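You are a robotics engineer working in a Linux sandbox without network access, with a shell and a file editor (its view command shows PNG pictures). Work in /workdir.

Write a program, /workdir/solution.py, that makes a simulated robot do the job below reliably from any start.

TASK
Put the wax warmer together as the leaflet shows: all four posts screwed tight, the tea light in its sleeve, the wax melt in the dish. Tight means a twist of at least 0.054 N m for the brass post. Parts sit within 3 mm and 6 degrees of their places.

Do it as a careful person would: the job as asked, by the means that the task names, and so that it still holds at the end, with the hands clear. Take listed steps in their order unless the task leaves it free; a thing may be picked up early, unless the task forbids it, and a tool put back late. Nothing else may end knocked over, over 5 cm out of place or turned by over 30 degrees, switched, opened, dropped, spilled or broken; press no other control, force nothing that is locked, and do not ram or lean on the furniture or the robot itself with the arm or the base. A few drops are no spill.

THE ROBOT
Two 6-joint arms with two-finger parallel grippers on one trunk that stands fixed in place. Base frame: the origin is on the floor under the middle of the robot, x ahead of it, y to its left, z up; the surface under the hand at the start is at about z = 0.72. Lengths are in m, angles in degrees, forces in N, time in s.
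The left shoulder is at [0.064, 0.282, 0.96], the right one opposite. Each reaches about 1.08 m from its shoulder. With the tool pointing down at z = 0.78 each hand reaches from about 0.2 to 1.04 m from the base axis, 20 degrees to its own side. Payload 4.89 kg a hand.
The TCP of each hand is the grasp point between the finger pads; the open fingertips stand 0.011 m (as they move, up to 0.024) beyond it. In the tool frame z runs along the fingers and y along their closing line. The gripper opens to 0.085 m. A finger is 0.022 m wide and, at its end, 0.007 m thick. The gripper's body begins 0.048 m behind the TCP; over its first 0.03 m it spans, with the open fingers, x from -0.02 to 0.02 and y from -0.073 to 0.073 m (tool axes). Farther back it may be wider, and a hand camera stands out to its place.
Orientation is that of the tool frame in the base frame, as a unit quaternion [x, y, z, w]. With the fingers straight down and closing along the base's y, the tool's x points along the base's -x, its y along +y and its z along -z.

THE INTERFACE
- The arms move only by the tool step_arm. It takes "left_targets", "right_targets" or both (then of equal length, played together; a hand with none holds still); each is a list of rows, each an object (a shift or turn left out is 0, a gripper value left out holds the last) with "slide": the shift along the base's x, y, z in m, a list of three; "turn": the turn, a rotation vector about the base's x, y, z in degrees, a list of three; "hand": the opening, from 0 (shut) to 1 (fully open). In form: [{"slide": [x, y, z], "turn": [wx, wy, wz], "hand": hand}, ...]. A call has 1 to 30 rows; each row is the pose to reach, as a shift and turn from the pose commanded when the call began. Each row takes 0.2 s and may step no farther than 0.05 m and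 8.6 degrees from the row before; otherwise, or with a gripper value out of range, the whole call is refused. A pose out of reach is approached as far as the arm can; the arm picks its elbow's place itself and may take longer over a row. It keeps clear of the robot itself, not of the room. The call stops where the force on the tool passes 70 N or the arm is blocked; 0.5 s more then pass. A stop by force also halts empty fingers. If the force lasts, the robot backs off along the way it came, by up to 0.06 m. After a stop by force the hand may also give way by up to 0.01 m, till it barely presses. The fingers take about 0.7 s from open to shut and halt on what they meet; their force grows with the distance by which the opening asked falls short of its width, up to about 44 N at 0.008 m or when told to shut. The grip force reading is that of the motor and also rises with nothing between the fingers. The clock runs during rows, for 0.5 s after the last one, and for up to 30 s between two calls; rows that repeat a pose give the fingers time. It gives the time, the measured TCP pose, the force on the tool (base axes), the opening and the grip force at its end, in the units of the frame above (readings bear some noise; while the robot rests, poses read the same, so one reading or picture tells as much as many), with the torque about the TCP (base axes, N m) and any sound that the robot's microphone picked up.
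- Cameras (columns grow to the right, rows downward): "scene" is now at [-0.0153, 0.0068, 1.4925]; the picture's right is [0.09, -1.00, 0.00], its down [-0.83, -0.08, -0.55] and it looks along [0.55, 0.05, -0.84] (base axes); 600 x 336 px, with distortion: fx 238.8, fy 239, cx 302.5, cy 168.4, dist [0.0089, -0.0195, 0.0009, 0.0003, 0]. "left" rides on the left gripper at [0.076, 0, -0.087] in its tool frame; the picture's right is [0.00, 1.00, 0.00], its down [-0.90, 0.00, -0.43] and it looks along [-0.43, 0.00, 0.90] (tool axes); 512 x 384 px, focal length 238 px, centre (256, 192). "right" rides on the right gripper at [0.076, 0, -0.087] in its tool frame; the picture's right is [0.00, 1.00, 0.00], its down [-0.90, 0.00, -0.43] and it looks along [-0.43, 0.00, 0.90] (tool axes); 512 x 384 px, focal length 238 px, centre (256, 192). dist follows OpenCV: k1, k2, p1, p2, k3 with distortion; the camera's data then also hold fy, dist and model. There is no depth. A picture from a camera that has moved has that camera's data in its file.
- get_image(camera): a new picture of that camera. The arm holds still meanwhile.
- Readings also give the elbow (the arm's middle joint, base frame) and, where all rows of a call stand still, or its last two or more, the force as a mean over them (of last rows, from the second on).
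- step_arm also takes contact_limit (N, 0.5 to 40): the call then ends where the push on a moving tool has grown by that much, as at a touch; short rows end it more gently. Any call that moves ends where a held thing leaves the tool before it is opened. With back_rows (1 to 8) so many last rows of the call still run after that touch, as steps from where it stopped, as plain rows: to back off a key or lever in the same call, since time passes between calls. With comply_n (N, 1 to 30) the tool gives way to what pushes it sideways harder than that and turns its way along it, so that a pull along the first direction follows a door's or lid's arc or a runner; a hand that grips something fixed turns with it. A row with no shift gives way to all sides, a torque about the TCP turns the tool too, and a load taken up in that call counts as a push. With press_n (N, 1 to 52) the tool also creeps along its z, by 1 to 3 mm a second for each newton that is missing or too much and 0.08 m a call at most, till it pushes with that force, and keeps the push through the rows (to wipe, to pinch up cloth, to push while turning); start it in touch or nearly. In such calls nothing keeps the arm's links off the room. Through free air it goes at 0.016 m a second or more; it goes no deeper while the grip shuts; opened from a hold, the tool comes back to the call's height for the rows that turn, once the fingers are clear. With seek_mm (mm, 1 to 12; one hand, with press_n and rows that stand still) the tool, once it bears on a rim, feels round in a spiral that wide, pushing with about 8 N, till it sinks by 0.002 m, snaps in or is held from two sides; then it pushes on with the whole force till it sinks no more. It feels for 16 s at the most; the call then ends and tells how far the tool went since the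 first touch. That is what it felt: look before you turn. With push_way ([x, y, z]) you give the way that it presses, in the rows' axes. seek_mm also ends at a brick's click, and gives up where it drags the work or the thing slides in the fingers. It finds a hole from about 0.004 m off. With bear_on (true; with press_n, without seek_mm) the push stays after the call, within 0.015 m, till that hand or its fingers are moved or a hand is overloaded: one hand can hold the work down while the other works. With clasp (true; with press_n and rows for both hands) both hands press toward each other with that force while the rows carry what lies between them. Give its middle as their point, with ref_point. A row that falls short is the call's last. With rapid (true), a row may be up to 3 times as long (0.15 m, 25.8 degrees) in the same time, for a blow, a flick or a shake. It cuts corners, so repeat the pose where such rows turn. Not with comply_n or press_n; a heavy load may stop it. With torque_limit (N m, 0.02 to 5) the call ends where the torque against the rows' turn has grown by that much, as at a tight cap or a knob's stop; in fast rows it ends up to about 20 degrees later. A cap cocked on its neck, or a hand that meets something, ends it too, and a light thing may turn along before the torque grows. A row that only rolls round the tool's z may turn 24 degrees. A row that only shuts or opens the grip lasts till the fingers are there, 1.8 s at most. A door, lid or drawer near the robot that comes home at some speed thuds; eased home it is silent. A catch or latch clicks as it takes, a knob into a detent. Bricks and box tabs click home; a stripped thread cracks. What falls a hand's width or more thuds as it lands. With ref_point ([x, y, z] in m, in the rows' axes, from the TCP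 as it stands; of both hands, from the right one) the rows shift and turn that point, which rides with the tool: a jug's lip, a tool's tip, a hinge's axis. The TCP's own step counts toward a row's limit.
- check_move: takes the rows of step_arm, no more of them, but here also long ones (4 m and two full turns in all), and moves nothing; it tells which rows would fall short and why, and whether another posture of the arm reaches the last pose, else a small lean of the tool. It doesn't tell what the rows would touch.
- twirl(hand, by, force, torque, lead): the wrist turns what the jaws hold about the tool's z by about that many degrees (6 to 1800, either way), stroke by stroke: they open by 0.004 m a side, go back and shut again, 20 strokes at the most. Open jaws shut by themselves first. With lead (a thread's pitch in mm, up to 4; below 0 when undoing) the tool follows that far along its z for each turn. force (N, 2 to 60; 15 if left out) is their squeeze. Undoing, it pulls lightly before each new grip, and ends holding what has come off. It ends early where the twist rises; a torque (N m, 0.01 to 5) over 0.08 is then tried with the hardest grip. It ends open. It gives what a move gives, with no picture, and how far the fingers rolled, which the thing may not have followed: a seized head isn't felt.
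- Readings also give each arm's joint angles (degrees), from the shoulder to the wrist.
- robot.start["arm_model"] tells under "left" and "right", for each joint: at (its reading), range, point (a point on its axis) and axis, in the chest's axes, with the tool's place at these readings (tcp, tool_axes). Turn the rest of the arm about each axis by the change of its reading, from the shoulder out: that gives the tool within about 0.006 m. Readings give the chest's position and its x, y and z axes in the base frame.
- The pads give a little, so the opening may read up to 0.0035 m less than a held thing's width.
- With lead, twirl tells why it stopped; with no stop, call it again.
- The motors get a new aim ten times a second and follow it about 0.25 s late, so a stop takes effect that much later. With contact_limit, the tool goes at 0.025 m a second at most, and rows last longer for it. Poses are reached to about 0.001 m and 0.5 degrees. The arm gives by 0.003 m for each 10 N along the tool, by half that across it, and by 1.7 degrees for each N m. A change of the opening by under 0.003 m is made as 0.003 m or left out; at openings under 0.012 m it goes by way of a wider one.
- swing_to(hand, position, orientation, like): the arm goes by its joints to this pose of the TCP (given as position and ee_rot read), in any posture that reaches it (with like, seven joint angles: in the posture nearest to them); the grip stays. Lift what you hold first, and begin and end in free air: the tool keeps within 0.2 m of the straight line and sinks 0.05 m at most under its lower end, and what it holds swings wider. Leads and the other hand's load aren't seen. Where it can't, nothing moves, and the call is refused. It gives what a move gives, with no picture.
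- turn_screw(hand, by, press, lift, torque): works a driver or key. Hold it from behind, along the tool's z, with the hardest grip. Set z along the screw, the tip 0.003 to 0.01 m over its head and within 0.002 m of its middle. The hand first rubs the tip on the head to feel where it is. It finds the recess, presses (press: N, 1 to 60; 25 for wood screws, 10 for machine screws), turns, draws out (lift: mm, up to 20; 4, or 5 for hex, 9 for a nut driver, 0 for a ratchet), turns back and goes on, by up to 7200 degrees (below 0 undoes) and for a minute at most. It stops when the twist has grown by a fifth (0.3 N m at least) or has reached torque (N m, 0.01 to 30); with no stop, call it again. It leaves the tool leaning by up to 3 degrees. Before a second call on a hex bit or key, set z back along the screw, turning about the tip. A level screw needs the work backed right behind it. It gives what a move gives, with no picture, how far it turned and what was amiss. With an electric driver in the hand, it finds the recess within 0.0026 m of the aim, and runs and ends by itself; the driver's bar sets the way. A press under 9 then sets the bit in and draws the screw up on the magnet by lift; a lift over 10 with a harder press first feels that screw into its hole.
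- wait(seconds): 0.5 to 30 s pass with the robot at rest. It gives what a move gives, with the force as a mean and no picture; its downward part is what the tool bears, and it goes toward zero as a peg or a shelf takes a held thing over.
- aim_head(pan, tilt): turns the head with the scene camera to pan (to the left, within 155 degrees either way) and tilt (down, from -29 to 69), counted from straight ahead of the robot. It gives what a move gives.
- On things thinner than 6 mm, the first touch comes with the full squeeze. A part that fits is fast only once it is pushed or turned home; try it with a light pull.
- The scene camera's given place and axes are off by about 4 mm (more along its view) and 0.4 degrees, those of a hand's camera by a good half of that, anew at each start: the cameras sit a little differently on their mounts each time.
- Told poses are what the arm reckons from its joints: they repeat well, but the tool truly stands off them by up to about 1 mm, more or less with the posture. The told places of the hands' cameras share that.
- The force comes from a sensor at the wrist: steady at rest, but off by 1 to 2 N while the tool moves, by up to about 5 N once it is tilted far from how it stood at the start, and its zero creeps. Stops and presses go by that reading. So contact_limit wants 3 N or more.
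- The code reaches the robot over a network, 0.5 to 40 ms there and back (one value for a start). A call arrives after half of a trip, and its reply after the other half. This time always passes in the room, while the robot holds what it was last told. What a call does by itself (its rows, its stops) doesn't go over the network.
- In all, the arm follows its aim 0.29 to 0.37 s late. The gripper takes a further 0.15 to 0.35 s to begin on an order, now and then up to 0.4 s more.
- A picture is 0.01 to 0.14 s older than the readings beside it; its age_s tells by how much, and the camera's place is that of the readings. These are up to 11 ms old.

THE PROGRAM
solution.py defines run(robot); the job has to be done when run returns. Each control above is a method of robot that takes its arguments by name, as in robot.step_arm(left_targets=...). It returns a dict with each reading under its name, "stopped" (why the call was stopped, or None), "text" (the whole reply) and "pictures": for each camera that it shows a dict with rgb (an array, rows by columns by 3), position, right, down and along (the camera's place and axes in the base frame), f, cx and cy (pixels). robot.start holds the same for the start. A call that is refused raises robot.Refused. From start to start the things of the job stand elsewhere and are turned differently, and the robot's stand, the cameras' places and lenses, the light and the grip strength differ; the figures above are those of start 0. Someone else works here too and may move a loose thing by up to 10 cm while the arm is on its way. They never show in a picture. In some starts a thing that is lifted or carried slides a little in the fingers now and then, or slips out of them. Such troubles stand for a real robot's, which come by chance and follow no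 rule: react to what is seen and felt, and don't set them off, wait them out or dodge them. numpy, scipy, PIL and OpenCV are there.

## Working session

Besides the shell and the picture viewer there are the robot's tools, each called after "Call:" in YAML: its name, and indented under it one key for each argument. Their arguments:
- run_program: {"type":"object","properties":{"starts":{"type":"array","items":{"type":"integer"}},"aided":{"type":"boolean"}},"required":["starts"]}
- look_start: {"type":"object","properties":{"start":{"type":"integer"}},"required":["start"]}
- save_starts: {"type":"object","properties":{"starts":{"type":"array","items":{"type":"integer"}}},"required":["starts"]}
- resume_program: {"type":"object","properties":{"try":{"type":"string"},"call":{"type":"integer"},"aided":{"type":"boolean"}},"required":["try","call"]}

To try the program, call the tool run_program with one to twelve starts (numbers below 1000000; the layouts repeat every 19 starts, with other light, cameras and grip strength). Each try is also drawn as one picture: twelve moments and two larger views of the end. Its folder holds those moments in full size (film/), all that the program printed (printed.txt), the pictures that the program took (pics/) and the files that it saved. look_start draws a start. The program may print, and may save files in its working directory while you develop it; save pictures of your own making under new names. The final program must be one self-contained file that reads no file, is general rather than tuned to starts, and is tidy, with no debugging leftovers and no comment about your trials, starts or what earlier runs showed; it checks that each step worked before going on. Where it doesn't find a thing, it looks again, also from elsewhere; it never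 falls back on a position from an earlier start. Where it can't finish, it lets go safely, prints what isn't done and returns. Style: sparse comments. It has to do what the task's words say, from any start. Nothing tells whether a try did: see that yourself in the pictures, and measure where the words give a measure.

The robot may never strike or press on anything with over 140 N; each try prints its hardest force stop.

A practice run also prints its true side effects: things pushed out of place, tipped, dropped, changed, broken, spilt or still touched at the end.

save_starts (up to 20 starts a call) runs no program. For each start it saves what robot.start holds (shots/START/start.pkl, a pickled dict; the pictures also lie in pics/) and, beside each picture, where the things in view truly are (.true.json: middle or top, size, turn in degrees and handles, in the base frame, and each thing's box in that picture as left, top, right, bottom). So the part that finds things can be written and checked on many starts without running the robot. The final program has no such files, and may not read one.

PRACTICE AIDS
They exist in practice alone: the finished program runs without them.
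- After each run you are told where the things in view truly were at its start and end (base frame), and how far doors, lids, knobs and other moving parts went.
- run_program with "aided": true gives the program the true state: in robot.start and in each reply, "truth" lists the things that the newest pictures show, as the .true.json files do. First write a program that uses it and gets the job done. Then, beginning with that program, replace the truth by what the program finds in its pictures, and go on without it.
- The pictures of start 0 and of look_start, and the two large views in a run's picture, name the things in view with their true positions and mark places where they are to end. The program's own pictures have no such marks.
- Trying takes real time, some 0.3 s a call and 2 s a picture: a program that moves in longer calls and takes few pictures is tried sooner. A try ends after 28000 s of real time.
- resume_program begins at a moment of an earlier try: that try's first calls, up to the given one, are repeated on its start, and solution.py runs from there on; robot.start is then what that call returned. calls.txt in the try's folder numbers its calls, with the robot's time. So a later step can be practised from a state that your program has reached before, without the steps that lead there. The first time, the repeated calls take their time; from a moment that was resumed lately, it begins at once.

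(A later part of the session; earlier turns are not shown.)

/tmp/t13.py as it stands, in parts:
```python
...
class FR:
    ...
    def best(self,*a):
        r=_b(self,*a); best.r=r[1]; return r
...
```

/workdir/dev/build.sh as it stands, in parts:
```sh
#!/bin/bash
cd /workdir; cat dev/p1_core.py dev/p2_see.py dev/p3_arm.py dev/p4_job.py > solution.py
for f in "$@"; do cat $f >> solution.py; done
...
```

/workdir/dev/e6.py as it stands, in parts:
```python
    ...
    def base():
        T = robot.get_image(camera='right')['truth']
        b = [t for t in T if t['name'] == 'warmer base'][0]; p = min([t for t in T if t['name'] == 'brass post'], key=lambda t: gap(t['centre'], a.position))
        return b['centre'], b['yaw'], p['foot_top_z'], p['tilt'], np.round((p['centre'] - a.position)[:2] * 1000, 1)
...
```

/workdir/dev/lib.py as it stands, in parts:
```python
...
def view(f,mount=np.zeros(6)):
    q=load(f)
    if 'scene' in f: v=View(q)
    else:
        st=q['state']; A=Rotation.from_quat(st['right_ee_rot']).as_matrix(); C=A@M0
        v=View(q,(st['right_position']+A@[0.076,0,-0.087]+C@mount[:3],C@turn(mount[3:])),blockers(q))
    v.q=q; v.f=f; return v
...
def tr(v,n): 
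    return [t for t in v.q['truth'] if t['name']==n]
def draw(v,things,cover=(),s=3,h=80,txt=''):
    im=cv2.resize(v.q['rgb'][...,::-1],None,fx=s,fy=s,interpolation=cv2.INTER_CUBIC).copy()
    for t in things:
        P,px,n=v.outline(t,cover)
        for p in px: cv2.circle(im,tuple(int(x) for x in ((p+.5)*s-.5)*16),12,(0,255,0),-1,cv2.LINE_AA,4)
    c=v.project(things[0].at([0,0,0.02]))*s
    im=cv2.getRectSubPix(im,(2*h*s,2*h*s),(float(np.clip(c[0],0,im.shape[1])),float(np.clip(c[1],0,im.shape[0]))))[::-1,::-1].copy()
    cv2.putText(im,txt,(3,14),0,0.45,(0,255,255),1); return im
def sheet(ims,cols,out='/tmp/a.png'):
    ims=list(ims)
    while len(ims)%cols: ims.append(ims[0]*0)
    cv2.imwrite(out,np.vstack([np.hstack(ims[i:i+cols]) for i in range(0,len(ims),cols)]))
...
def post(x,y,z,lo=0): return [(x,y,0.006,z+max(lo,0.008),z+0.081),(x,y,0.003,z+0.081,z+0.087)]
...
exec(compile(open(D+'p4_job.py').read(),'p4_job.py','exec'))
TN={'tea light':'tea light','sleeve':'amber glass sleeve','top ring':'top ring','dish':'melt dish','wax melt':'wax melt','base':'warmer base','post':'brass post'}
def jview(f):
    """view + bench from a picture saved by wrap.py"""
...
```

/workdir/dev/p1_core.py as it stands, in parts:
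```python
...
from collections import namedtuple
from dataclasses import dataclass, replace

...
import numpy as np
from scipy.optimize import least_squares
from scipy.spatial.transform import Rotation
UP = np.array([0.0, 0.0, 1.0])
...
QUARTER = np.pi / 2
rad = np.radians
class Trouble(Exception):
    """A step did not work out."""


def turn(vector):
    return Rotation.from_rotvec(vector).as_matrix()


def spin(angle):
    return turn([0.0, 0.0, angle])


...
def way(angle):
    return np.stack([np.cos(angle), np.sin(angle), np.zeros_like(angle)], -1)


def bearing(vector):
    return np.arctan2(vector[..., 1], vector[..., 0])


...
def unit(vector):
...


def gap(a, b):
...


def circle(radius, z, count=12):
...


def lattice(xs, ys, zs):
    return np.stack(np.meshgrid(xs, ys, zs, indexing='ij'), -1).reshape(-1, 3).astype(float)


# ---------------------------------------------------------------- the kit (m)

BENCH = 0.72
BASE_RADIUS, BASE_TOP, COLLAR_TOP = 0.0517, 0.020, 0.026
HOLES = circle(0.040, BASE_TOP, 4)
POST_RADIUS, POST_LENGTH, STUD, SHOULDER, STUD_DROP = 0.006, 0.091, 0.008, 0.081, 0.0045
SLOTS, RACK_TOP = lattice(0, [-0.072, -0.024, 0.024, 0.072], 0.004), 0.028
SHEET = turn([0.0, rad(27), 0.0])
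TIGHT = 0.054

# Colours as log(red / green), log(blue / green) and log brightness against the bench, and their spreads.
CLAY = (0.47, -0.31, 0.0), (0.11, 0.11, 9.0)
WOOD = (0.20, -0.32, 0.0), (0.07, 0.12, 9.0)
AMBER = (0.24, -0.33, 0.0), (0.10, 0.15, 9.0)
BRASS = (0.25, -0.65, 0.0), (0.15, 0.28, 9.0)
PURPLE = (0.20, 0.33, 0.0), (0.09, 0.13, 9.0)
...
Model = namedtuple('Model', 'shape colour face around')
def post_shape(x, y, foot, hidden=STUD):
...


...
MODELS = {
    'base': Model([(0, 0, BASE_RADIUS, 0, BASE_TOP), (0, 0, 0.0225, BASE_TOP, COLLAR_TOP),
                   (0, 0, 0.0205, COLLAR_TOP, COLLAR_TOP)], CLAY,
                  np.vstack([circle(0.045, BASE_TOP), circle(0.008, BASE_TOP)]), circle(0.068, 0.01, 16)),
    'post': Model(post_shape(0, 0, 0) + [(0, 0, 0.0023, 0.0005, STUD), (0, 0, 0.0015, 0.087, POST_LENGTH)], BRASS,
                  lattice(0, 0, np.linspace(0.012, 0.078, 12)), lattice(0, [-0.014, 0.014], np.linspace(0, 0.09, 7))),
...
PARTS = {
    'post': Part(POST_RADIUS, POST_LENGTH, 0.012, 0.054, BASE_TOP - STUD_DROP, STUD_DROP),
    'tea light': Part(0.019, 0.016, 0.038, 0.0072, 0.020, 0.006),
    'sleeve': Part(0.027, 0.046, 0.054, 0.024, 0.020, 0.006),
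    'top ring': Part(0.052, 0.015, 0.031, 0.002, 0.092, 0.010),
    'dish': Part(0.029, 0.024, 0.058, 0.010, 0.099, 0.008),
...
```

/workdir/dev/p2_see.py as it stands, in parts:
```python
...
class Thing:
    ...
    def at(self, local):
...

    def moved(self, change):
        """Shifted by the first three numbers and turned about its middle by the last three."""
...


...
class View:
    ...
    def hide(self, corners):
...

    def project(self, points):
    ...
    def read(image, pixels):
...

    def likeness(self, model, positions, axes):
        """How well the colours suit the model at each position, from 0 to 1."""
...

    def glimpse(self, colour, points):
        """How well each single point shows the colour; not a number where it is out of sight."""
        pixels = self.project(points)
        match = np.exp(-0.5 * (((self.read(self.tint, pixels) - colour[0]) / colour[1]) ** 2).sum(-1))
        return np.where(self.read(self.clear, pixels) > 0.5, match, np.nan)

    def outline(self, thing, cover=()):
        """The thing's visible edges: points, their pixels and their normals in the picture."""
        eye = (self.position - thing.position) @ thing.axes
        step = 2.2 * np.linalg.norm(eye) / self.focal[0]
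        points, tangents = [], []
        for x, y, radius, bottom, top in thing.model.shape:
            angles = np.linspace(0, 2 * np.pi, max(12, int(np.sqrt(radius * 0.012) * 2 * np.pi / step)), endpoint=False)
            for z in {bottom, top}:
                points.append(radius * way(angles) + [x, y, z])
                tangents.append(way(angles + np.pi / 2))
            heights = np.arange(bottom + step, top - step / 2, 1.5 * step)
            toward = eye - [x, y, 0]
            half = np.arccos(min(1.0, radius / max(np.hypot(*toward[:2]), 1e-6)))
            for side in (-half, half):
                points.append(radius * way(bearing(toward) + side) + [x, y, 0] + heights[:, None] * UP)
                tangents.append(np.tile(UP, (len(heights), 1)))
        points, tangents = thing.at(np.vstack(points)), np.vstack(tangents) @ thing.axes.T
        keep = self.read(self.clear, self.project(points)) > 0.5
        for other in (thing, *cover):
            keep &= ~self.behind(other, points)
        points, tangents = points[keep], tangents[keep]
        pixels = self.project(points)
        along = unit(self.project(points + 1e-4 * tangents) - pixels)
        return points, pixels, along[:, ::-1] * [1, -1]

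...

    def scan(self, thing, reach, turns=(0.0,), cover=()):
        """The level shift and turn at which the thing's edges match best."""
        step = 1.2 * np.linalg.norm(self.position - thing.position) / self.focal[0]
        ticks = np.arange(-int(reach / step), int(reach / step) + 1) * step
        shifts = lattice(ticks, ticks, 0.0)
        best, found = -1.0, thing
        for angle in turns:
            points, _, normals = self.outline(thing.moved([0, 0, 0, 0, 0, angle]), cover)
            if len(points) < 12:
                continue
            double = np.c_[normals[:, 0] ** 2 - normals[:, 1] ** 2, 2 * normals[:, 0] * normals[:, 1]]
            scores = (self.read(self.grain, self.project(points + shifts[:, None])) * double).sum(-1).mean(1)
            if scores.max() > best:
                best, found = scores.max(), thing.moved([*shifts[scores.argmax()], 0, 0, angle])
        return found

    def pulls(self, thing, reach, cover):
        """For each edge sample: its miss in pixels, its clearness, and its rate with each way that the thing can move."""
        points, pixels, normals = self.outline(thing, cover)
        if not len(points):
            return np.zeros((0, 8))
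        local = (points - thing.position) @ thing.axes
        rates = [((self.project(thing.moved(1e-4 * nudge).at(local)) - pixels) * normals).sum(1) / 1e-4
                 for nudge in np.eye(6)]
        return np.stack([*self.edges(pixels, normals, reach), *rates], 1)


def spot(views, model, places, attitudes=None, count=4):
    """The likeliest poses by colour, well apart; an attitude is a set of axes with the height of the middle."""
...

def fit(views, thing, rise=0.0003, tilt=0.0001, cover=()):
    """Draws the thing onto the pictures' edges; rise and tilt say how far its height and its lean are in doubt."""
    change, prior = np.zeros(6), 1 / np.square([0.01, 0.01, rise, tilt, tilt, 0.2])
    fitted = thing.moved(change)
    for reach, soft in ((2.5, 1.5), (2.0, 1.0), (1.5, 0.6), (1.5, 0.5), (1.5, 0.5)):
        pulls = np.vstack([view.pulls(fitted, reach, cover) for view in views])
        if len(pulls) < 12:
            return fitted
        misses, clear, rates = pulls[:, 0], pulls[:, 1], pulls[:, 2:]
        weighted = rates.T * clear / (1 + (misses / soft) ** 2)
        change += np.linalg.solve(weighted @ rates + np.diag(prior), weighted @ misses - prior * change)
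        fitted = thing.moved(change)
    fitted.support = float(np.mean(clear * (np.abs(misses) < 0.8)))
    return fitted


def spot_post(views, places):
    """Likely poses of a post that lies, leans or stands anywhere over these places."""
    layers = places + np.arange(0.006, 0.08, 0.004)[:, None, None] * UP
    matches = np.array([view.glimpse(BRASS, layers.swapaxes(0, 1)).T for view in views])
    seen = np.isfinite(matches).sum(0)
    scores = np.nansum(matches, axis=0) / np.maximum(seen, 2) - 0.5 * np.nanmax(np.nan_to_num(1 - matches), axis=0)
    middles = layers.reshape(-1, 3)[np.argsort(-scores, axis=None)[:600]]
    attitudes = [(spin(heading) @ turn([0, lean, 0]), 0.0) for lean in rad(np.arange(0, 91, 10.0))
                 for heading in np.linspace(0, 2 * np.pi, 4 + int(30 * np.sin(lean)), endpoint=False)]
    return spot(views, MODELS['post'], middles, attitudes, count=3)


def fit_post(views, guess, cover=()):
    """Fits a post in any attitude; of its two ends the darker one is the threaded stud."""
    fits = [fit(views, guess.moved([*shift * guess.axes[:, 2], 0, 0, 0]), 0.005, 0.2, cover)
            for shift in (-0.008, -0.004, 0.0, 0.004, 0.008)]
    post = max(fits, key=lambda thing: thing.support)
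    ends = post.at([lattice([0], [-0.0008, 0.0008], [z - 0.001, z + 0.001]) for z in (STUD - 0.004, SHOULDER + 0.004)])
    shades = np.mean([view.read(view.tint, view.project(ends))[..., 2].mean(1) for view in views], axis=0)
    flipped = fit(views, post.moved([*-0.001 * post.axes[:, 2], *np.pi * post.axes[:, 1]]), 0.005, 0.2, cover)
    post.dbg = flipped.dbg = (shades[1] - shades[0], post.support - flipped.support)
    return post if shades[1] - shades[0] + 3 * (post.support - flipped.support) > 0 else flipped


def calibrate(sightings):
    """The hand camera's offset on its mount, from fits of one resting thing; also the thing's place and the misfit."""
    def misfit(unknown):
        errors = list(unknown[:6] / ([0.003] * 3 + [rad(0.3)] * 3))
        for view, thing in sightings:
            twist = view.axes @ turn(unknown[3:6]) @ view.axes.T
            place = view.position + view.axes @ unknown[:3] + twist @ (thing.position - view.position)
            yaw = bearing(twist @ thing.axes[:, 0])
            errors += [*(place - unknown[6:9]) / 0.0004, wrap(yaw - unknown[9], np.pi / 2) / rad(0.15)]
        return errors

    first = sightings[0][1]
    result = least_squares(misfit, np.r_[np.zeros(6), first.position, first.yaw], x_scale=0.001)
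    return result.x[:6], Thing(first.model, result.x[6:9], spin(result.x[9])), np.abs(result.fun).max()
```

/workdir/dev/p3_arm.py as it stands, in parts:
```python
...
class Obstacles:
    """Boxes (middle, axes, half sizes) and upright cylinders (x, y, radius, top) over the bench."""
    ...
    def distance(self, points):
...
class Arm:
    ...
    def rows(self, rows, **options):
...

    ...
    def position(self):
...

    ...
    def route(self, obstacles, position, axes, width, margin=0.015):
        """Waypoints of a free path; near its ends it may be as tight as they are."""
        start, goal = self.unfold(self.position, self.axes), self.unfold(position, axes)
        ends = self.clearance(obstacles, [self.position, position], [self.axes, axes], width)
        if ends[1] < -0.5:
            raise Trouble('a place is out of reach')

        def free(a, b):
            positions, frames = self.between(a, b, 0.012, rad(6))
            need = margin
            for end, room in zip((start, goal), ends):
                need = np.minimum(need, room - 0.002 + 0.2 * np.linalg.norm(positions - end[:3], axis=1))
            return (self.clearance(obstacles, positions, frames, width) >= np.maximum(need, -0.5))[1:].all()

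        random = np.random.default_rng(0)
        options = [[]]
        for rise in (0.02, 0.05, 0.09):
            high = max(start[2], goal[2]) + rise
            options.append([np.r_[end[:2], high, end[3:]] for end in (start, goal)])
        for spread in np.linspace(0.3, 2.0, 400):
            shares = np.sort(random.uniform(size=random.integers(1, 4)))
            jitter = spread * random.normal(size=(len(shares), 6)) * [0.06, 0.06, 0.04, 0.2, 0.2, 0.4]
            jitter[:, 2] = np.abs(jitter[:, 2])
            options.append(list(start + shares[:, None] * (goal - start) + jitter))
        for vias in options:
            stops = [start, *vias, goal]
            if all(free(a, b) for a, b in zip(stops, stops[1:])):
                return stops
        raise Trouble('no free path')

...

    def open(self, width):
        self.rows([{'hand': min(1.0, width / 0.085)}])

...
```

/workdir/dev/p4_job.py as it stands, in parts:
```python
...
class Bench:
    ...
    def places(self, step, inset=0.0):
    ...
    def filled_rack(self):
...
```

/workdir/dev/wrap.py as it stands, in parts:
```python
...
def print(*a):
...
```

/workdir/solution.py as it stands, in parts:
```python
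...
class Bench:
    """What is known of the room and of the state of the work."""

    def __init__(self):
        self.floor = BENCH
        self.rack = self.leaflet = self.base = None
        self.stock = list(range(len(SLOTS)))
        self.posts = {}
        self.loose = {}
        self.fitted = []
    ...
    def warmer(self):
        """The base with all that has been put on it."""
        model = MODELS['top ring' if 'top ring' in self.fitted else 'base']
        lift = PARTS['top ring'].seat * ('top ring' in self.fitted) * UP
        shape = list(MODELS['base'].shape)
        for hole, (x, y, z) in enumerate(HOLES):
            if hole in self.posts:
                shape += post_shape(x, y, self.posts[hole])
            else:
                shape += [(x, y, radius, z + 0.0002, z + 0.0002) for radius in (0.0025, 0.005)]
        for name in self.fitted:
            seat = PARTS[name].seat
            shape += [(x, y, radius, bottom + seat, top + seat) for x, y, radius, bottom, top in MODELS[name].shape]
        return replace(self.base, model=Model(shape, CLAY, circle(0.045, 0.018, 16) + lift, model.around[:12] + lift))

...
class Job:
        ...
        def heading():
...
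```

View /tmp/a.png

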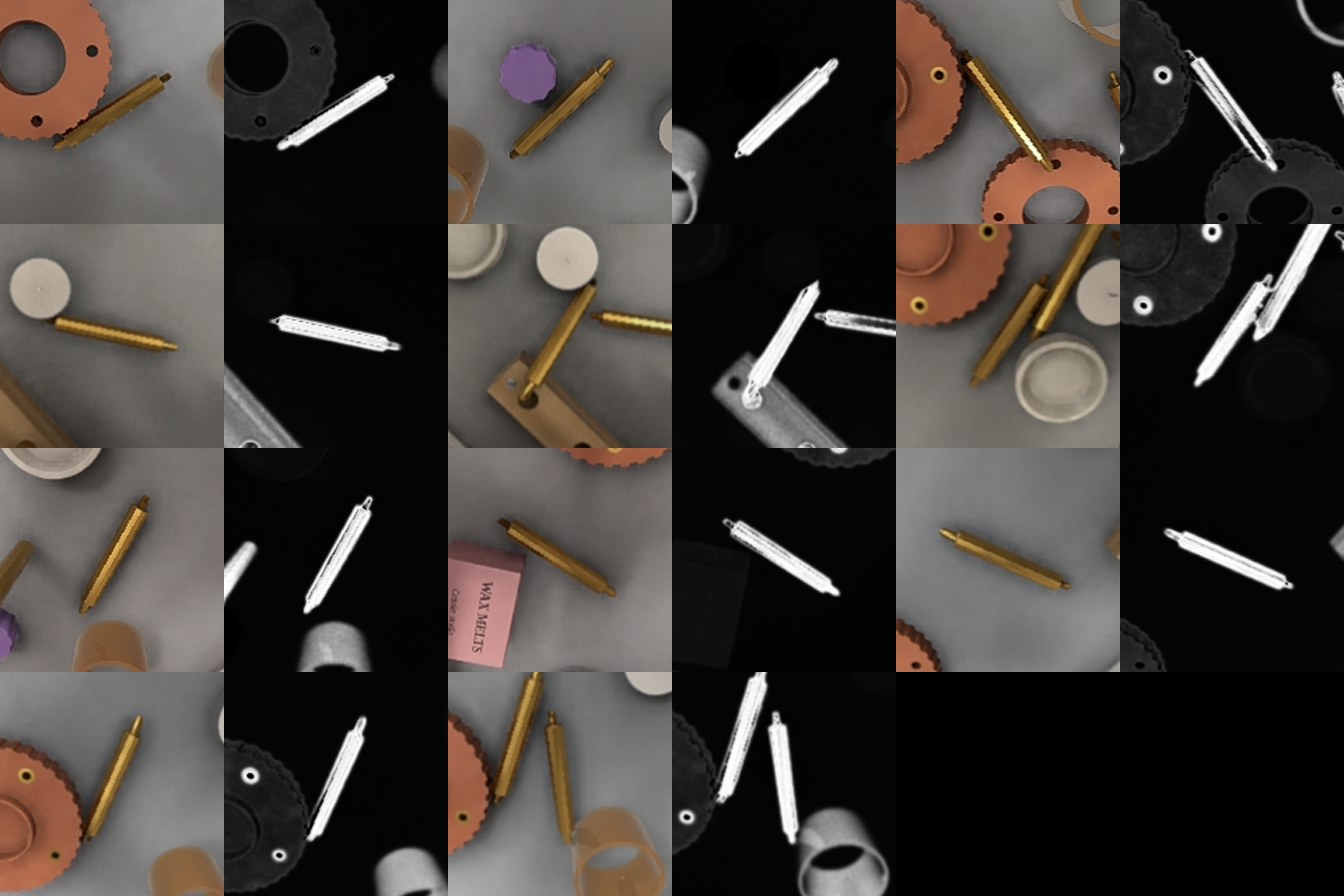

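```bash
cd /workdir; python3 - <<'E'
p='dev/p2_see.py'; s=open(p).read()
a=s.index('    def glimpse'); b=s.index('    def outline')
s=s[:a]+'''    def shows(self, colour, points):
        """Whether each point shows the colour (1), does not (-9) or is out of sight (0)."""
        match = np.exp(-0.5 * (((self.tint - colour[0]) / colour[1]) ** 2).sum(-1)) > 0.4
        match = cv2.morphologyEx(match.astype(np.float32), cv2.MORPH_CLOSE, np.ones((4, 4)), anchor=(-1, -1)) if 0 else ndimage.binary_closing(match, iterations=2)
        return self.read(np.where(match, 1, -9).astype(np.float32) * self.clear, self.project(points))

'''+s[b:]
a=s.index('def spot_post'); b=s.index('def fit_post')
s=s[:a]+'''def carve_posts(views, low, high, step):
    """Likely poses of a post in any attitude: the long lumps of this box that look like brass from all sides."""
    ticks = [np.arange(a, b, step) for a, b in zip(low, high)]
    grid = lattice(*ticks).reshape(len(ticks[0]), -1, 3)
    solid = sum(view.shows(BRASS, grid) for view in views) > 1.5
    labels = ndimage.label(solid.reshape([len(each) for each in ticks]), np.ones((3, 3, 3)))[0].reshape(solid.shape)
    found = []
    for label in np.argsort(-np.bincount(labels.ravel())[1:])[:4] + 1:
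        lump = grid[labels == label]
        if len(lump) * step ** 3 > 2e-6:
            along = np.linalg.svd(lump - lump.mean(0), full_matrices=False)[2][0]
            axes = spin(bearing(along)) @ turn([0, np.arccos(along[2]), 0])
            found.append(Thing(MODELS['post'], lump.mean(0) - POST_LENGTH / 2 * along, axes, len(lump) * step ** 3 * 1e6))
    return found


'''+s[b:]
open(p,'w').write(s)
p='dev/p1_core.py'; s=open(p).read()
s=s.replace("BRASS = (0.25, -0.65, 0.0), (0.15, 0.28, 9.0)","BRASS = (0.25, -0.72, 0.0), (0.08, 0.19, 9.0)").replace("from scipy.optimize","from scipy import ndimage\nfrom scipy.optimize")
open(p,'w').write(s)
E
cat > /tmp/v2.py <<'E'
exec(open('/workdir/dev/lib.py').read())
import time
ims=[]
for R in sorted(glob.glob('runs/019_*')):
    fs=sorted(glob.glob(R+'/*.pkl'))
    i=6
    while i<len(fs):
        if 'overviews' not in fs[i]: i+=1; continue
        vs=[jview(f) for f in fs[i:i+3]]; b=vs[0][1]; vs=[v for v,_ in vs]; i+=3
        cl=[]
        while i<len(fs) and 'module' in fs[i]: cl.append(jview(fs[i])[0]); i+=1
        T={tuple(t['centre']):t for v in vs for t in v.q['truth'] if t['name']=='brass post' and t['centre'][2]<0.767}
        for v in vs+cl:
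            for x,y,r,lo,hi in b.filled_rack().model.shape:
                if hi>lo: v.hide(b.rack.at(np.vstack([circle(r+0.002,z) for z in (lo,hi+0.003)])+[x,y,0]))
        pl=b.places(0.004)
        t0=time.time(); G=carve_posts(vs,pl.min(0),pl.max(0)+0.09*UP,0.004); t1=time.time()
        s=''
        for g in G:
            c=g.middle; tc=min(T,key=lambda k:np.linalg.norm(c-k)); s+=' %.0f:%s'%(g.support,np.round((c-tc)*1000).astype(int))
        print(R[-2:],i,'n',len(T),'%.1fs'%(t1-t0),s)
        if cl:
            c0=np.r_[cl[0].q['state']['right_position'][:2],b.floor]; tc=min(T,key=lambda k:gap(c0,k))
            for g in carve_posts(cl,c0-[0.07,0.07,0.02],c0+[0.07,0.07,0.1],0.002)[:2]:
                q=fit_post(cl,g); c=q.at([0,0,0.0455])
                if gap(c,c0)>0.03: continue
                print('      vol %.0f'%g.support,np.round((g.middle-tc)*1000),'tilt %.0f'%np.degrees(np.arccos(abs(g.axes[2,2]))),'close sup %.2f err %s tilt %.1f/%d dbg %.2f %.2f'%(q.support,np.round((c-tc)*1000,1),np.degrees(np.arccos(q.axes[2,2])),T[tc]['tilt'],*q.dbg))
                im=draw(cl[-1],[q],s=2,h=70); ims.append(im)
sheet(ims,5)
E
python3 /tmp/v2.py
```

```text
20 10 n 1 0.2s 
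20 17 n 2 0.2s  7:[-2 -2  0] 4:[-5  1  1]
      vol 11 [-5.  2. -1.] tilt 89 close sup 0.67 err [-0.3  0.2 -0.8] tilt 90.2/90 dbg 0.67 0.04
20 24 n 3 0.2s  17:[-1 -5 10] 6:[-2 -1  1] 4:[-10   3   1]
      vol 6 [-0.  6. -0.] tilt 88 close sup 0.65 err [-0.1 -0.5 -1.7] tilt 89.9/90 dbg -0.52 -0.11
20 31 n 4 0.2s  18:[-1 -4 11] 7:[-4  1  0] 6:[-1 -1  0] 6:[-4  1  2]
      vol 6 [-0.  1. -1.] tilt 87 close sup 0.57 err [ 0.   0.2 -0.5] tilt 82.4/77 dbg 1.01 -0.07
t3 14 n 1 0.2s  8:[-5  1  3]
      vol 21 [ 0. -2. -5.] tilt 87 close sup 0.44 err [ 4.3 -6.8 -4.1] tilt 90.1/90 dbg -0.44 0.00
t3 21 n 2 0.2s  7:[-2  0  1] 6:[16  3  2]
      vol 8 [-1.  0. -2.] tilt 65 close sup 0.46 err [-1.  -0.  -1.3] tilt 64.3/65 dbg 0.68 -0.02
t3 28 n 3 0.2s  9:[-1 -3  3] 6:[16  4  1]
      vol 21 [-0.  0. -4.] tilt 86 close sup 0.42 err [-2.4  3.  -3.1] tilt 83.0/90 dbg -0.11 0.08
t3 35 n 4 0.2s  28:[-4 22 16] 7:[-2  0  0] 6:[19  4  3]
      vol 21 [ 3. 25. -1.] tilt 88 close sup 0.32 err [ 3.  21.1 -0.9] tilt 93.4/90 dbg -0.05 0.06
46 10 n 1 0.2s 
46 14 n 2 0.2s 
46 21 n 3 0.2s 
      vol 14 [-1.  4. -5.] tilt 86 close sup 0.53 err [-0.1  0.3 -3.6] tilt 94.4/90 dbg 0.78 0.08
46 28 n 4 0.2s  10:[0 1 2]
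      vol 8 [ 5. -1. -1.] tilt 87 close sup 0.69 err [-0.2  0.5 -1. ] tilt 90.4/90 dbg 0.83 0.12
t7 12 n 1 0.1s  5:[-2 -2  0]
      vol 9 [ 1. -1. -2.] tilt 90 close sup 0.74 err [ 0.2 -0.6 -1.5] tilt 89.8/90 dbg -0.84 -0.11
t7 16 n 2 0.2s  5:[-1 -1  1]
t7 23 n 3 0.2s  11:[-2 -3  6] 5:[-1 -1  1]
      vol 9 [-3.  7. -7.] tilt 86 close sup 0.46 err [ 0.3  0.7 -7.7] tilt 86.5/90 dbg -0.59 0.00
t7 29 n 4 0.2s  11:[-3 -1  4] 5:[-2 -1  0] 5:[  7 -18   4] 3:[-11  17   4]
      vol 31 [-0.  1.  1.] tilt 83 close sup 0.61 err [ 2.9 -1.6 -0.9] tilt 97.2/90 dbg 0.19 0.07
```

```bash
cd /workdir; cat > /tmp/v4.py <<'E'
exec(open('/workdir/dev/lib.py').read())
ims=[]
for R,idx in (('019_start20',(7,8,9)),('019_start46',(7,8,9,15,16,17)),('019_start7',(13,14,15))):
    for i in idx:
        f=glob.glob(f'runs/{R}/{i:03d}_*.pkl')[0]; v,b=jview(f)
        for t in v.q['truth']:
            if t['name']=='brass post' and t['centre'][2]<0.767:
                P=np.array(t['centre'])+(np.linspace(-0.03,0.03,7)[:,None]*UP if t['tilt']<5 else np.zeros((1,3)))
                print(R[-2:],i,t['tilt'],np.median(v.read(v.tint,v.project(P)),0),v.read(v.clear,v.project(P)).mean())
        for n,z in (('amber glass sleeve',0.02),):
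            for t in tr(v,n): print('      sleeve',np.median(v.read(v.tint,v.project(t['centre']+circle(0.025,0.01))),0),'rack',np.median(v.read(v.tint,v.project(b.rack.at(MODELS['rack'].face))),0))
E
python3 /tmp/v4.py
```

```text
20 7 0 [ 0.24 -0.6  -0.94] 1.0
      sleeve [ 0.15 -0.2  -0.26] rack [ 0.22 -0.33 -0.41]
20 8 0 [ 0.2  -0.41 -0.77] 1.0
      sleeve [ 0.2  -0.24 -0.24] rack [ 0.21 -0.32 -0.42]
20 9 0 [ 0.25 -0.68 -0.75] 1.0
      sleeve [ 0.24 -0.29 -0.36] rack [0. 0. 0.]
46 7 0 [ 0.24 -0.56 -0.82] 1.0
      sleeve [ 0.27 -0.31 -0.37] rack [ 0.22 -0.35 -0.38]
46 8 0 [ 0.2  -0.42 -0.67] 1.0
      sleeve [ 0.27 -0.33 -0.28] rack [ 0.21 -0.32 -0.32]
46 9 0 [ 0.25 -0.67 -0.73] 1.0
      sleeve [ 0.23 -0.24 -0.37] rack [0. 0. 0.]
46 15 0 [ 0.19 -0.37 -0.64] 1.0
46 15 90 [ 0.19 -0.53  0.05] 1.0
46 15 0 [ 0.25 -0.61 -0.85] 1.0
      sleeve [ 0.27 -0.32 -0.37] rack [ 0.21 -0.34 -0.36]
46 16 0 [ 0.22 -0.52 -0.5 ] 1.0
46 16 90 [-0.03 -0.12  0.49] 1.0
46 16 0 [ 0.2  -0.43 -0.64] 1.0
      sleeve [ 0.28 -0.33 -0.26] rack [ 0.21 -0.32 -0.25]
46 17 0 [ 0.21 -0.46 -0.66] 1.0
46 17 90 [ 0.27 -0.73 -0.42] 1.0
46 17 0 [ 0.25 -0.68 -0.73] 1.0
      sleeve [ 0.23 -0.25 -0.36] rack [0. 0. 0.]
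t7 13 0 [ 0.23 -0.59 -0.96] 1.0
t7 13 90 [ 0.27 -0.66 -0.61] 1.0
      sleeve [ 0.26 -0.29 -0.57] rack [ 0.2  -0.34 -0.14]
t7 14 0 [ 0.2  -0.4  -0.74] 1.0
t7 14 90 [ 0.27 -0.71 -0.62] 1.0
      sleeve [ 0.19 -0.2  -0.26] rack [ 0.2  -0.32 -0.07]
t7 15 0 [0. 0. 0.] 0.0
t7 15 90 [ 0.25 -0.64 -0.32] 1.0
      sleeve [0. 0. 0.] rack [0. 0. 0.]
```

```bash
cd /workdir; cp -r dev dev_bak1; python3 - <<'E'
p='dev/p1_core.py'; s=open(p).read()
s=s.replace("BRASS = (0.25, -0.72, 0.0), (0.08, 0.19, 9.0)","BRASS = (0.24, -0.62, 0.0), (0.08, 0.26, 9.0)")
s=s.replace('''    """A step did not work out."""
''','''    """A step did not work out."""


class NoWay(Trouble):
    """The arm cannot get there, and has not moved."""
''')
s=s.replace('''def lattice(xs, ys, zs):
    return np.stack(np.meshgrid(xs, ys, zs, indexing='ij'), -1).reshape(-1, 3).astype(float)
''','''def lattice(xs, ys, zs):
    return np.stack(np.meshgrid(xs, ys, zs, indexing='ij'), -1).reshape(-1, 3).astype(float)


def ticks(half, step):
    return np.arange(-int(half / step), int(half / step) + 1) * step


def spins(half, step):
    """Rotation vectors about the vertical, up to so many degrees either way."""
    return rad(lattice(0, 0, ticks(half, step)))


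def tipped(heading, lean):
    """Axes whose z leans from the vertical toward the heading."""
    return spin(heading) @ turn([0.0, lean, 0.0])
''')
open(p,'w').write(s)

p='dev/p2_see.py'; s=open(p).read()
a=s.index('    def shows'); b=s.index('    def outline')
s=s[:a]+'''    def votes(self, colour, points):
        """Whether each point shows the colour (1), does not (-9) or is out of sight (0)."""
        match = ndimage.binary_closing((((self.tint - colour[0]) / colour[1]) ** 2).sum(-1) < 1.9, iterations=2)
        return self.read(np.where(match, 1, -9).astype(np.float32) * self.clear, self.project(points))

'''+s[b:]
a=s.index('    def scan'); b=s.index('    def pulls')
s=s[:a]+'''    def agreement(self, thing, shifts, cover):
        """How well the picture's edges run along the thing's, for each shift of it."""
        points, _, normals = self.outline(thing, cover)
        if len(points) < 12:
            return np.zeros(len(shifts))
        double = np.c_[normals[:, 0] ** 2 - normals[:, 1] ** 2, 2 * normals[:, 0] * normals[:, 1]]
        return (self.read(self.grain, self.project(points + shifts[:, None])) * double).sum(-1).mean(1)

'''+s[b:]
s=s.replace('''def fit(views, thing''','''def scan(views, thing, reach, turns=spins(0, 1), cover=(), rise=0.0):
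    """The thing at that turn and shift, within reach sideways and rise upward, at which its edges agree best."""
    step = 1.2 * np.linalg.norm(views[0].position - thing.position) / views[0].focal[0]
    shifts = lattice(ticks(reach, step), ticks(reach, step), ticks(rise, 2 * step))
    scores = np.array([sum(view.agreement(thing.moved([0, 0, 0, *twist]), shifts, cover) for view in views)
                       for twist in turns])
    k, n = np.unravel_index(scores.argmax(), scores.shape)
    return thing.moved([*shifts[n], *turns[k]])


def fit(views, thing''')
a=s.index('def carve_posts'); b=s.index('def calibrate')
s=s[:a]+'''def carve_posts(views, xs, ys, zs):
    """Likely poses of a post in any attitude: the big lumps of this grid that look like brass from all sides."""
    grid = lattice(xs, ys, zs).reshape(len(xs), -1, 3)
    solid = sum(view.votes(BRASS, grid) for view in views) > 1.5
    labels = ndimage.label(solid.reshape(len(xs), len(ys), len(zs)))[0].reshape(solid.shape)
    found = []
    for label in np.argsort(-np.bincount(labels.ravel())[1:])[:3] + 1:
        lump = grid[labels == label]
        if len(lump) * (xs[1] - xs[0]) ** 3 > 1e-6:
            along = np.linalg.svd(lump - lump.mean(0), full_matrices=False)[2][0]
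            found.append(Thing(MODELS['post'], lump.mean(0) - POST_LENGTH / 2 * along,
                               tipped(bearing(along), np.arccos(along[2]))))
    return found


def right_way_round(views, post, cover):
    """The post or its reverse: the threaded stud is the darker end, and gravity seldom stands a post on its pin."""
    ends = post.at([lattice(0, [-0.0008, 0.0008], [z - 0.001, z + 0.001]) for z in (STUD - 0.004, SHOULDER + 0.004)])
    stud, pin = np.mean([view.read(view.tint, view.project(ends))[..., 2].mean(1) for view in views], axis=0)
    reverse = fit(views, post.moved([0, 0, 0, *np.pi * post.axes[:, 1]]), 0.005, 0.2, cover)
    post.dbg = reverse.dbg = (pin - stud, post.support - reverse.support)
    return post if pin - stud + 3 * (post.support - reverse.support) + post.axes[2, 2] ** 5 > 0 else reverse


'''+s[b:]
open(p,'w').write(s)

p='dev/p3_arm.py'; s=open(p).read()
s=s.replace("raise Trouble('a place is out of reach')","raise NoWay('a place is out of reach')").replace("raise Trouble('no free path')","raise NoWay('there is no free path')")
s=s.replace('''    def open(self, width):''','''    def stir(self):
        """Bears down lightly while going round in a tiny circle, so that a part on the edge of its seat slips in."""
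        path = 0.0013 * way(np.arange(14) * np.pi / 4) * np.minimum(1, np.arange(1, 15) / 4)[:, None]
        self.rows([{'slide': shift} for shift in path.tolist() + [[0, 0, 0]] * 3], press_n=3.5, push_way=[0, 0, -1])

    def open(self, width):''')
open(p,'w').write(s)
E
cat > dev/p4_job.py <<'E'


# ---------------------------------------------------------------- the bench

# The fixed surroundings, as boxes (middle, half sizes) from the rack, which is screwed to the bench.
SURROUNDINGS = [((0.0, 0.0, 0.0), (0.016, 0.096, RACK_TOP)),
                ((0.0, 0.462, 0.28), (0.23, 0.3, 1.0)),
                ((-0.28, 0.457, -0.17), (0.06, 0.3, 0.5)),
                ((0.35, 0.0, 0.28), (0.1, 2.0, 1.0)),
                ((0.016, -0.72, 0.0), (0.06, 0.1, 0.08)),
                ((-0.17, -0.74, 0.0), (0.085, 0.1, 0.045)),
                ((-0.215, -0.6, 0.0), (0.026, 0.036, 0.033))]
BENCH_TOP = (-0.315, 0.2), (-0.66, 0.13)
SCREWED_IN = BASE_TOP - STUD


class Bench:
    """What is known of the room and of the state of the work."""

    def __init__(self):
        self.floor = BENCH
        self.rack = self.leaflet = self.base = None
        self.stock = list(range(len(SLOTS)))  # the rack's slots that hold a post
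        self.posts = {}  # for each filled hole, the height of the post's foot
        self.fitted = []
        self.loose = {}
        self.astray = {}  # where each part was last that may now lie anyhow
        self.letdowns = []  # places where a part only seemed to be

    def places(self, step, inset=0.0):
        xs, ys = (np.arange(low + inset, high - inset, step) for low, high in BENCH_TOP)
        return lattice(self.rack.position[0] + xs, self.rack.position[1] + ys, self.floor)

    def filled_rack(self):
        shape = [(x, y, 0.0063, RACK_TOP, RACK_TOP) for x, y, _ in SLOTS]
        for slot in self.stock:
            shape += post_shape(*SLOTS[slot], hidden=RACK_TOP - SLOTS[slot, 2])
        return replace(self.rack, model=MODELS['rack']._replace(shape=shape))

    def warmer(self):
        """The base with all that has been put on it."""
        model = MODELS['top ring' if 'top ring' in self.fitted else 'base']
        lift = PARTS['top ring'].seat * ('top ring' in self.fitted) * UP
        shape = list(MODELS['base'].shape)
        for hole, (x, y, z) in enumerate(HOLES):
            if hole in self.posts:
                shape += post_shape(x, y, self.posts[hole])
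            else:
                shape += [(x, y, radius, z + 0.0002, z + 0.0002) for radius in (0.0025, 0.005)]
        for name in self.fitted:
            seat = PARTS[name].seat
            shape += [(x, y, radius, bottom + seat, top + seat) for x, y, radius, bottom, top in MODELS[name].shape]
        return replace(self.base, model=Model(shape, CLAY, circle(0.045, 0.018, 16) + lift, model.around[:12] + lift))

    def seat(self, name, hole=None):
        place = HOLES[hole] * [1, 1, 0] if name == 'post' else np.zeros(3)
        return Thing(MODELS[name], self.base.at(place + PARTS[name].seat * UP), self.base.axes)

    def obstacles(self, skip=None):
        boxes, cylinders = [], []
        if self.rack:
            boxes += [(self.rack.position + middle, np.eye(3), np.array(half)) for middle, half in SURROUNDINGS]
            cylinders += [(*self.rack.at(SLOTS[slot])[:2], POST_RADIUS, self.floor + SLOTS[slot, 2] + POST_LENGTH)
                          for slot in self.stock]
        if self.leaflet:
            boxes.append((self.leaflet.at(SHEET @ [0.02, 0, 0.144]), self.leaflet.axes @ SHEET, np.array([0.02, 0.21, 0.144])))
        for name, thing in self.loose.items():
            if name != skip:
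                part = PARTS[name]
                half = np.array([part.radius, part.radius, part.height / 2])
                if thing.upright:
                    cylinders.append((*thing.position[:2], part.radius, thing.position[2] + part.height))
                else:
                    boxes.append((thing.at(half * UP), thing.axes, half))
        if self.base:
            cylinders += [(*self.base.at(HOLES[hole])[:2], POST_RADIUS, self.floor + foot + POST_LENGTH)
                          for hole, foot in self.posts.items()]
            if skip != 'base':
                cylinders.append((*self.base.position[:2], BASE_RADIUS, self.floor + BASE_TOP))
                cylinders += [(*self.base.position[:2], PARTS[name].radius, self.floor + PARTS[name].seat + PARTS[name].height)
                              for name in self.fitted]
        return Obstacles(self.floor, boxes, cylinders)

    def mask(self, view, things):
        """The picture without the leaflet, the rack and these things, which could be taken for a loose part."""
        view = copy(view)
        view.clear = view.clear.copy()
        view.hide(self.leaflet.at(lattice(0, [-0.21, 0.21], [0.02, 0.3]) @ SHEET.T))
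        view.hide(self.rack.at(lattice([-0.018, 0.018], [-0.1, 0.1], [0, RACK_TOP])))
        for thing in (self.filled_rack(), *things):
            for x, y, radius, bottom, top in thing.model.shape:
                view.hide(thing.at(np.vstack([circle(radius + 0.002, z) for z in (bottom, top + 0.003)]) + [x, y, 0]))
        return view

    def lookalikes(self, name):
        """The known things that have nearly the colour of this part."""
        if name != 'post':
            return []
        shape = [piece for hole, foot in self.posts.items() for piece in post_shape(*HOLES[hole, :2], foot)]
        posts = replace(self.base, model=MODELS['post']._replace(shape=shape))
        return [posts] + [thing for other, thing in self.loose.items() if other == 'sleeve']

    def guesses(self, name, view):
        """Where the thing may stand upright on the bench, the likeliest place first."""
        found = []
        for guess in spot([view], MODELS[name], self.places(0.004), count=3):
            thing = fit([view], scan([view], guess, 0.012, spins(45 * (name in ('base', 'top ring')), 9)))
            thing.support *= guess.support * 0.4 ** sum(gap(place, thing.position) < 0.02 for place in self.letdowns)
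            if all(other == name or gap(known.position, thing.position) > 0.025 or known.support < thing.support
                   for other, known in self.loose.items()):
                found.append(thing)
        return sorted(found, key=lambda thing: -thing.support)

    def survey(self, view):
        """Notes where the loose parts stand; gives the names of those that the picture shows."""
        view, seen = self.mask(view, [self.warmer()] if self.base else []), []
        for name in reversed(PARTS):
            if name != 'post' and name not in self.fitted and name not in self.astray:
                for guess in self.guesses(name, view)[:1]:
                    if guess.support > 0.2:
                        self.loose[name] = guess
                        seen.append(name)
        return seen

    def rests(self, name):
        """The attitudes in which the part can rest on the bench, each with the height of its middle."""
        middle = MODELS[name].face.mean(0)[2]
        headings = [] if name in ('top ring', 'dish') else rad(np.arange(0, 180 if name == 'post' else 360, 15.0))
        return [(np.eye(3), middle)] + [(tipped(heading, QUARTER), PARTS[name].radius) for heading in headings]

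    def make_out(self, name, views, place):
        """The part's pose, however it lies about this place, from pictures taken all round it."""
        model, cover = MODELS[name], [self.warmer()]
        masked = [self.mask(view, self.lookalikes(name)) for view in views]
        if name == 'post':
            guesses = carve_posts(masked, *(centre + ticks(half, 0.002) for centre, half in
                                            zip((*place[:2], self.floor + 0.045), (0.12, 0.12, 0.065))))
        else:
            level = lattice(place[0] + ticks(0.08, 0.005), place[1] + ticks(0.08, 0.005), self.floor)
            raised = np.vstack([level + height * UP for height in np.arange(0, PARTS[name].seat + 0.02, 0.007)])
            raised = raised[self.obstacles(name).distance(raised + model.face.mean(0)) > -0.003]
            guesses = spot(masked, model, raised, count=2) + spot(masked, model, level, self.rests(name), 1)
            if gap(place, self.base.position) < 0.08:
                guesses.append(self.seat(name))
        leans = rad(lattice(ticks(2, 1), ticks(2, 1), 0)) * (4 if name == 'post' else 10)
        fits = []
        for guess in guesses:
            axes = leans @ tipped(bearing(guess.axes[:, 2]), np.arccos(guess.axes[2, 2].clip(-1, 1))).T
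            thing = scan(views, guess, 0.01, axes, cover, rise=0.008)
            if name == 'top ring':
                thing = scan(views, thing, 0.002, spins(45, 3) @ thing.axes.T, cover)
            thing = fit(views, thing, 0.005, 0.2, cover)
            thing.support *= np.mean([view.likeness(model._replace(around=model.around + 9), thing.position[None], thing.axes)
                                      for view in views]) > 0.15
            fits.append(thing)
        found = max(fits, key=lambda thing: thing.support, default=None)
        if found and name == 'post':
            found = right_way_round(views, found, cover)
        return found
E
cat > /tmp/v2.py <<'E'
exec(open('/workdir/dev/lib.py').read())
import time
ims=[]
for R in sorted(glob.glob('runs/019_*')):
    fs=sorted(glob.glob(R+'/*.pkl'))
    i=6
    while i<len(fs):
        if 'overviews' not in fs[i]: i+=1; continue
        vs=[jview(f) for f in fs[i:i+3]]; b=vs[0][1]; vs=[v for v,_ in vs]; i+=3
        cl=[]
        while i<len(fs) and 'module' in fs[i]: cl.append(jview(fs[i])[0]); i+=1
        T={tuple(t['centre']):t for v in vs for t in v.q['truth'] if t['name']=='brass post' and t['centre'][2]<0.767}
        t0=time.time(); G=spot([b.mask(vs[0],b.lookalikes('post'))],MODELS['post'],b.places(0.005),b.rests('post'),3); t1=time.time()
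        s=''
        for g in G:
            c=g.middle; tc=min(T,key=lambda k:np.linalg.norm(c-k)); s+=' %.2f:%s'%(g.support,np.round((c-tc)*1000).astype(int))
        print(R[-2:],i,'n',len(T),'%.1fs'%(t1-t0),s)
        if cl:
            c0=np.r_[cl[0].q['state']['right_position'][:2],b.floor]
            t0=time.time(); q=b.make_out('post',cl,c0); c=q.at([0,0,0.0455]); tc=min(T,key=lambda k:gap(c,k))
            print('      %d views %.1fs'%(len(cl),time.time()-t0),'sup %.2f err %s tilt %.1f/%d dbg %.2f %.2f'%(q.support,np.round((c-tc)*1000,1),np.degrees(np.arccos(q.axes[2,2])),T[tc]['tilt'],*q.dbg))
            im=draw(cl[-1],[q],s=2,h=70); ims.append(im)
sheet(ims,5)
E
sed -i 's/^from dataclasses/from copy import copy\nfrom dataclasses/' dev/p1_core.py; python3 /tmp/v2.py
```

```text
20 10 n 1 1.0s  0.96:[-4 -2  0] 0.58:[ 31  18 -39] 0.29:[-109  233    0]
20 17 n 2 0.9s  0.94:[-1  3 39] 0.93:[-7 -6 39] 0.80:[-41  13  39]
      3 views 4.0s sup 0.69 err [-0.1  0.1 -0.9] tilt 90.7/90 dbg 0.67 0.06
20 24 n 3 0.9s  0.96:[-1  3 39] 0.93:[-37 -11  39] 0.92:[ 3 -1  0]
      3 views 4.4s sup 0.59 err [ 0.1 -1.4 -1.9] tilt 88.2/90 dbg -0.56 -0.07
20 31 n 4 0.9s  0.98:[-16   8  39] 0.95:[-32 -11  39] 0.92:[ 8 -1  0]
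      3 views 10.7s sup 0.73 err [ 0.3 -0.1  0.2] tilt 90.4/90 dbg 0.60 0.11
t3 14 n 1 0.8s  0.88:[ 1 -3 -1] 0.74:[-109 -158   38] 0.45:[-24  32  -1]
      3 views 2.4s sup 0.51 err [-0.4 -1.1 -2.7] tilt 89.4/90 dbg -0.96 -0.01
t3 21 n 2 0.9s  0.95:[-1 -2 -1] 0.92:[  1   1 -16] 0.77:[-154 -114   23]
      3 views 4.6s sup 0.45 err [-1.3 -0.1 -1.7] tilt 63.9/65 dbg 0.73 -0.00
t3 28 n 3 0.9s  0.88:[  6   1 -16] 0.79:[-103 -117   -1] 0.78:[-6  3 -1]
      3 views 26.9s sup 0.54 err [-0.4 -0.2  2.7] tilt 0.4/0 dbg -0.07 -0.05
t3 35 n 4 0.9s  0.95:[-1 -1 -1] 0.91:[  1   2 -16] 0.78:[-110  -19   38]
      3 views 5.8s sup 0.49 err [-0.8  1.  -2.6] tilt 64.5/65 dbg 0.53 0.11
46 10 n 1 0.9s  0.93:[-1 -1  0] 0.57:[ 39  14 -39] 0.27:[-131  259    0]
46 14 n 2 0.9s  0.89:[-1  0  0] 0.76:[-2  1  0] 0.54:[ 39  20 -39]
46 21 n 3 0.9s  0.88:[-1  0  0] 0.76:[-1 14  0] 0.57:[ 7 -4  0]
      3 views 6.8s sup 0.74 err [-0.4  0.1 -0.5] tilt 0.1/0 dbg 0.06 0.08
46 28 n 4 0.9s  0.90:[ 6 -5  0] 0.85:[-1  0  0] 0.80:[4 0 0]
      3 views 3.5s sup 0.59 err [-0.2  0.1 -2.1] tilt 91.8/90 dbg 0.71 0.02
t7 12 n 1 0.9s  0.88:[3 2 0] 0.71:[-37 -13  39] 0.38:[43  7  0]
      2 views 1.9s sup 0.74 err [ 0.3 -0.6 -1.5] tilt 89.8/90 dbg -0.78 -0.09
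t7 16 n 2 0.9s  0.93:[-5 -5  0] 0.91:[-2 -3  0] 0.66:[ 30  35 -39]
t7 23 n 3 0.9s  0.96:[-1 -1  0] 0.95:[-5 -5  0] 0.89:[-2 -3  0]
      3 views 3.6s sup 0.47 err [ 0.4 -0.9 -2.8] tilt 78.4/90 dbg -0.74 0.04
t7 29 n 4 0.9s  0.94:[ 0 -1  0] 0.92:[-4 -5  0] 0.89:[-1 -3  0]
      2 views 3.5s sup 0.50 err [ 0.1 -2.  -4.7] tilt 95.7/90 dbg -0.55 -0.01
```

```bash
cd /workdir; python3 - <<'E'
p='dev/p4_job.py'; s=open(p).read()
a=s.index("        leans = rad(lattice(ticks(2, 1)")
s=s[:a]+'''        leans = rad(lattice(ticks(2, 1), ticks(2, 1), 0)) * (4 if name == 'post' else 10)
        fits = []
        for guess in guesses:
            thing = scan(views, guess, 0.01, leans @ guess.axes.T, cover, rise=0.008)
            if name == 'top ring':
                thing = scan(views, thing, 0.002, spins(45, 3) @ thing.axes.T, cover)
            fits.append(fit(views, thing, 0.005, 0.2, cover))
            for level in self.levelled(name, fits[-1]):
                fits.append(fit(views, scan(views, level, 0.006, spins(4, 2), cover), cover=cover))
                fits[-1].support += 0.06
        plain = model._replace(around=model.around + 9)
        fits = [thing for thing in fits if max(view.likeness(plain, thing.position[None], thing.axes) for view in views) > 0.2]
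        found = max(fits, key=lambda thing: thing.support, default=None)
        if found and name == 'post':
            found = right_way_round(views, found, cover)
        return found

    def levelled(self, name, thing):
        """The poses close to this one in which the part would rest squarely on the bench or in its seat."""
        part, along = PARTS[name], thing.axes[:, 2]
        heights = [0.0, SLOTS[0, 2], part.seat] if name == 'post' else [0.0, part.seat]
        rests = [(UP * np.sign(along[2]), height + part.height / 2) for height in heights]
        rests.append((unit(along * [1, 1, 0]), part.radius))
        for direction, height in rests:
            centre = thing.at(part.height / 2 * UP)
            if direction @ along > 0.96 and abs(centre[2] - self.floor - height) < 0.006:
                axes = turn(unit(np.cross(along, direction)) * np.arccos(min(1.0, direction @ along))) @ thing.axes
                yield Thing(thing.model, np.r_[centre[:2], self.floor + height] - part.height / 2 * direction, axes)
'''
open(p,'w').write(s)
p='dev/p2_see.py'; s=open(p).read()
s=s.replace("reverse = fit(views, post.moved([0, 0, 0, *np.pi * post.axes[:, 1]]), 0.005, 0.2, cover)","reverse = fit(views, post.moved([0, 0, 0, *np.pi * post.axes[:, 1]]), cover=cover)\n    post = fit(views, post, cover=cover)")
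open(p,'w').write(s)
E
sed -i "s/        print(R\[-2:\],i,'n'/        if 0: print(R[-2:],i,'n'/; s/t0=time.time(); G=spot(.*/G=[];t1=t0=0/" /tmp/v2.py; python3 /tmp/v2.py
```

```text
      3 views 3.9s sup 0.70 err [-0.2  0.1 -0.4] tilt 90.0/90 dbg 0.69 0.08
      3 views 4.5s sup 0.54 err [-0.1 -1.4 -0.8] tilt 90.0/90 dbg -0.55 0.01
      3 views 10.9s sup 0.73 err [ 0.4 -0.1  0. ] tilt 90.0/90 dbg 0.61 0.11
      3 views 2.6s sup 0.50 err [-0.5 -1.1 -1.3] tilt 90.0/90 dbg -0.97 -0.00
      3 views 4.8s sup 0.54 err [-0.2 -0.8 -1.3] tilt 90.0/90 dbg -0.86 -0.04
      3 views 26.4s sup 0.62 err [-0.2 -0.4 -0.2] tilt 0.0/0 dbg -0.04 -0.05
      3 views 5.8s sup 0.48 err [-0.8  1.  -2.6] tilt 64.5/65 dbg 0.53 0.08
      3 views 7.1s sup 0.78 err [-0.5  0.1  0. ] tilt 0.0/0 dbg 0.05 0.13
      3 views 3.6s sup 0.71 err [ 0.   0.4 -0.8] tilt 90.0/90 dbg 0.84 0.14
      2 views 2.0s sup 0.72 err [ 0.3 -0.6 -1. ] tilt 90.0/90 dbg -0.81 -0.08
      3 views 3.8s sup 0.52 err [ 0.2 -1.1 -0.9] tilt 90.0/90 dbg -0.91 -0.02
      2 views 3.7s sup 0.53 err [-0.1 -1.1 -0.5] tilt 90.0/90 dbg -0.67 -0.08
```

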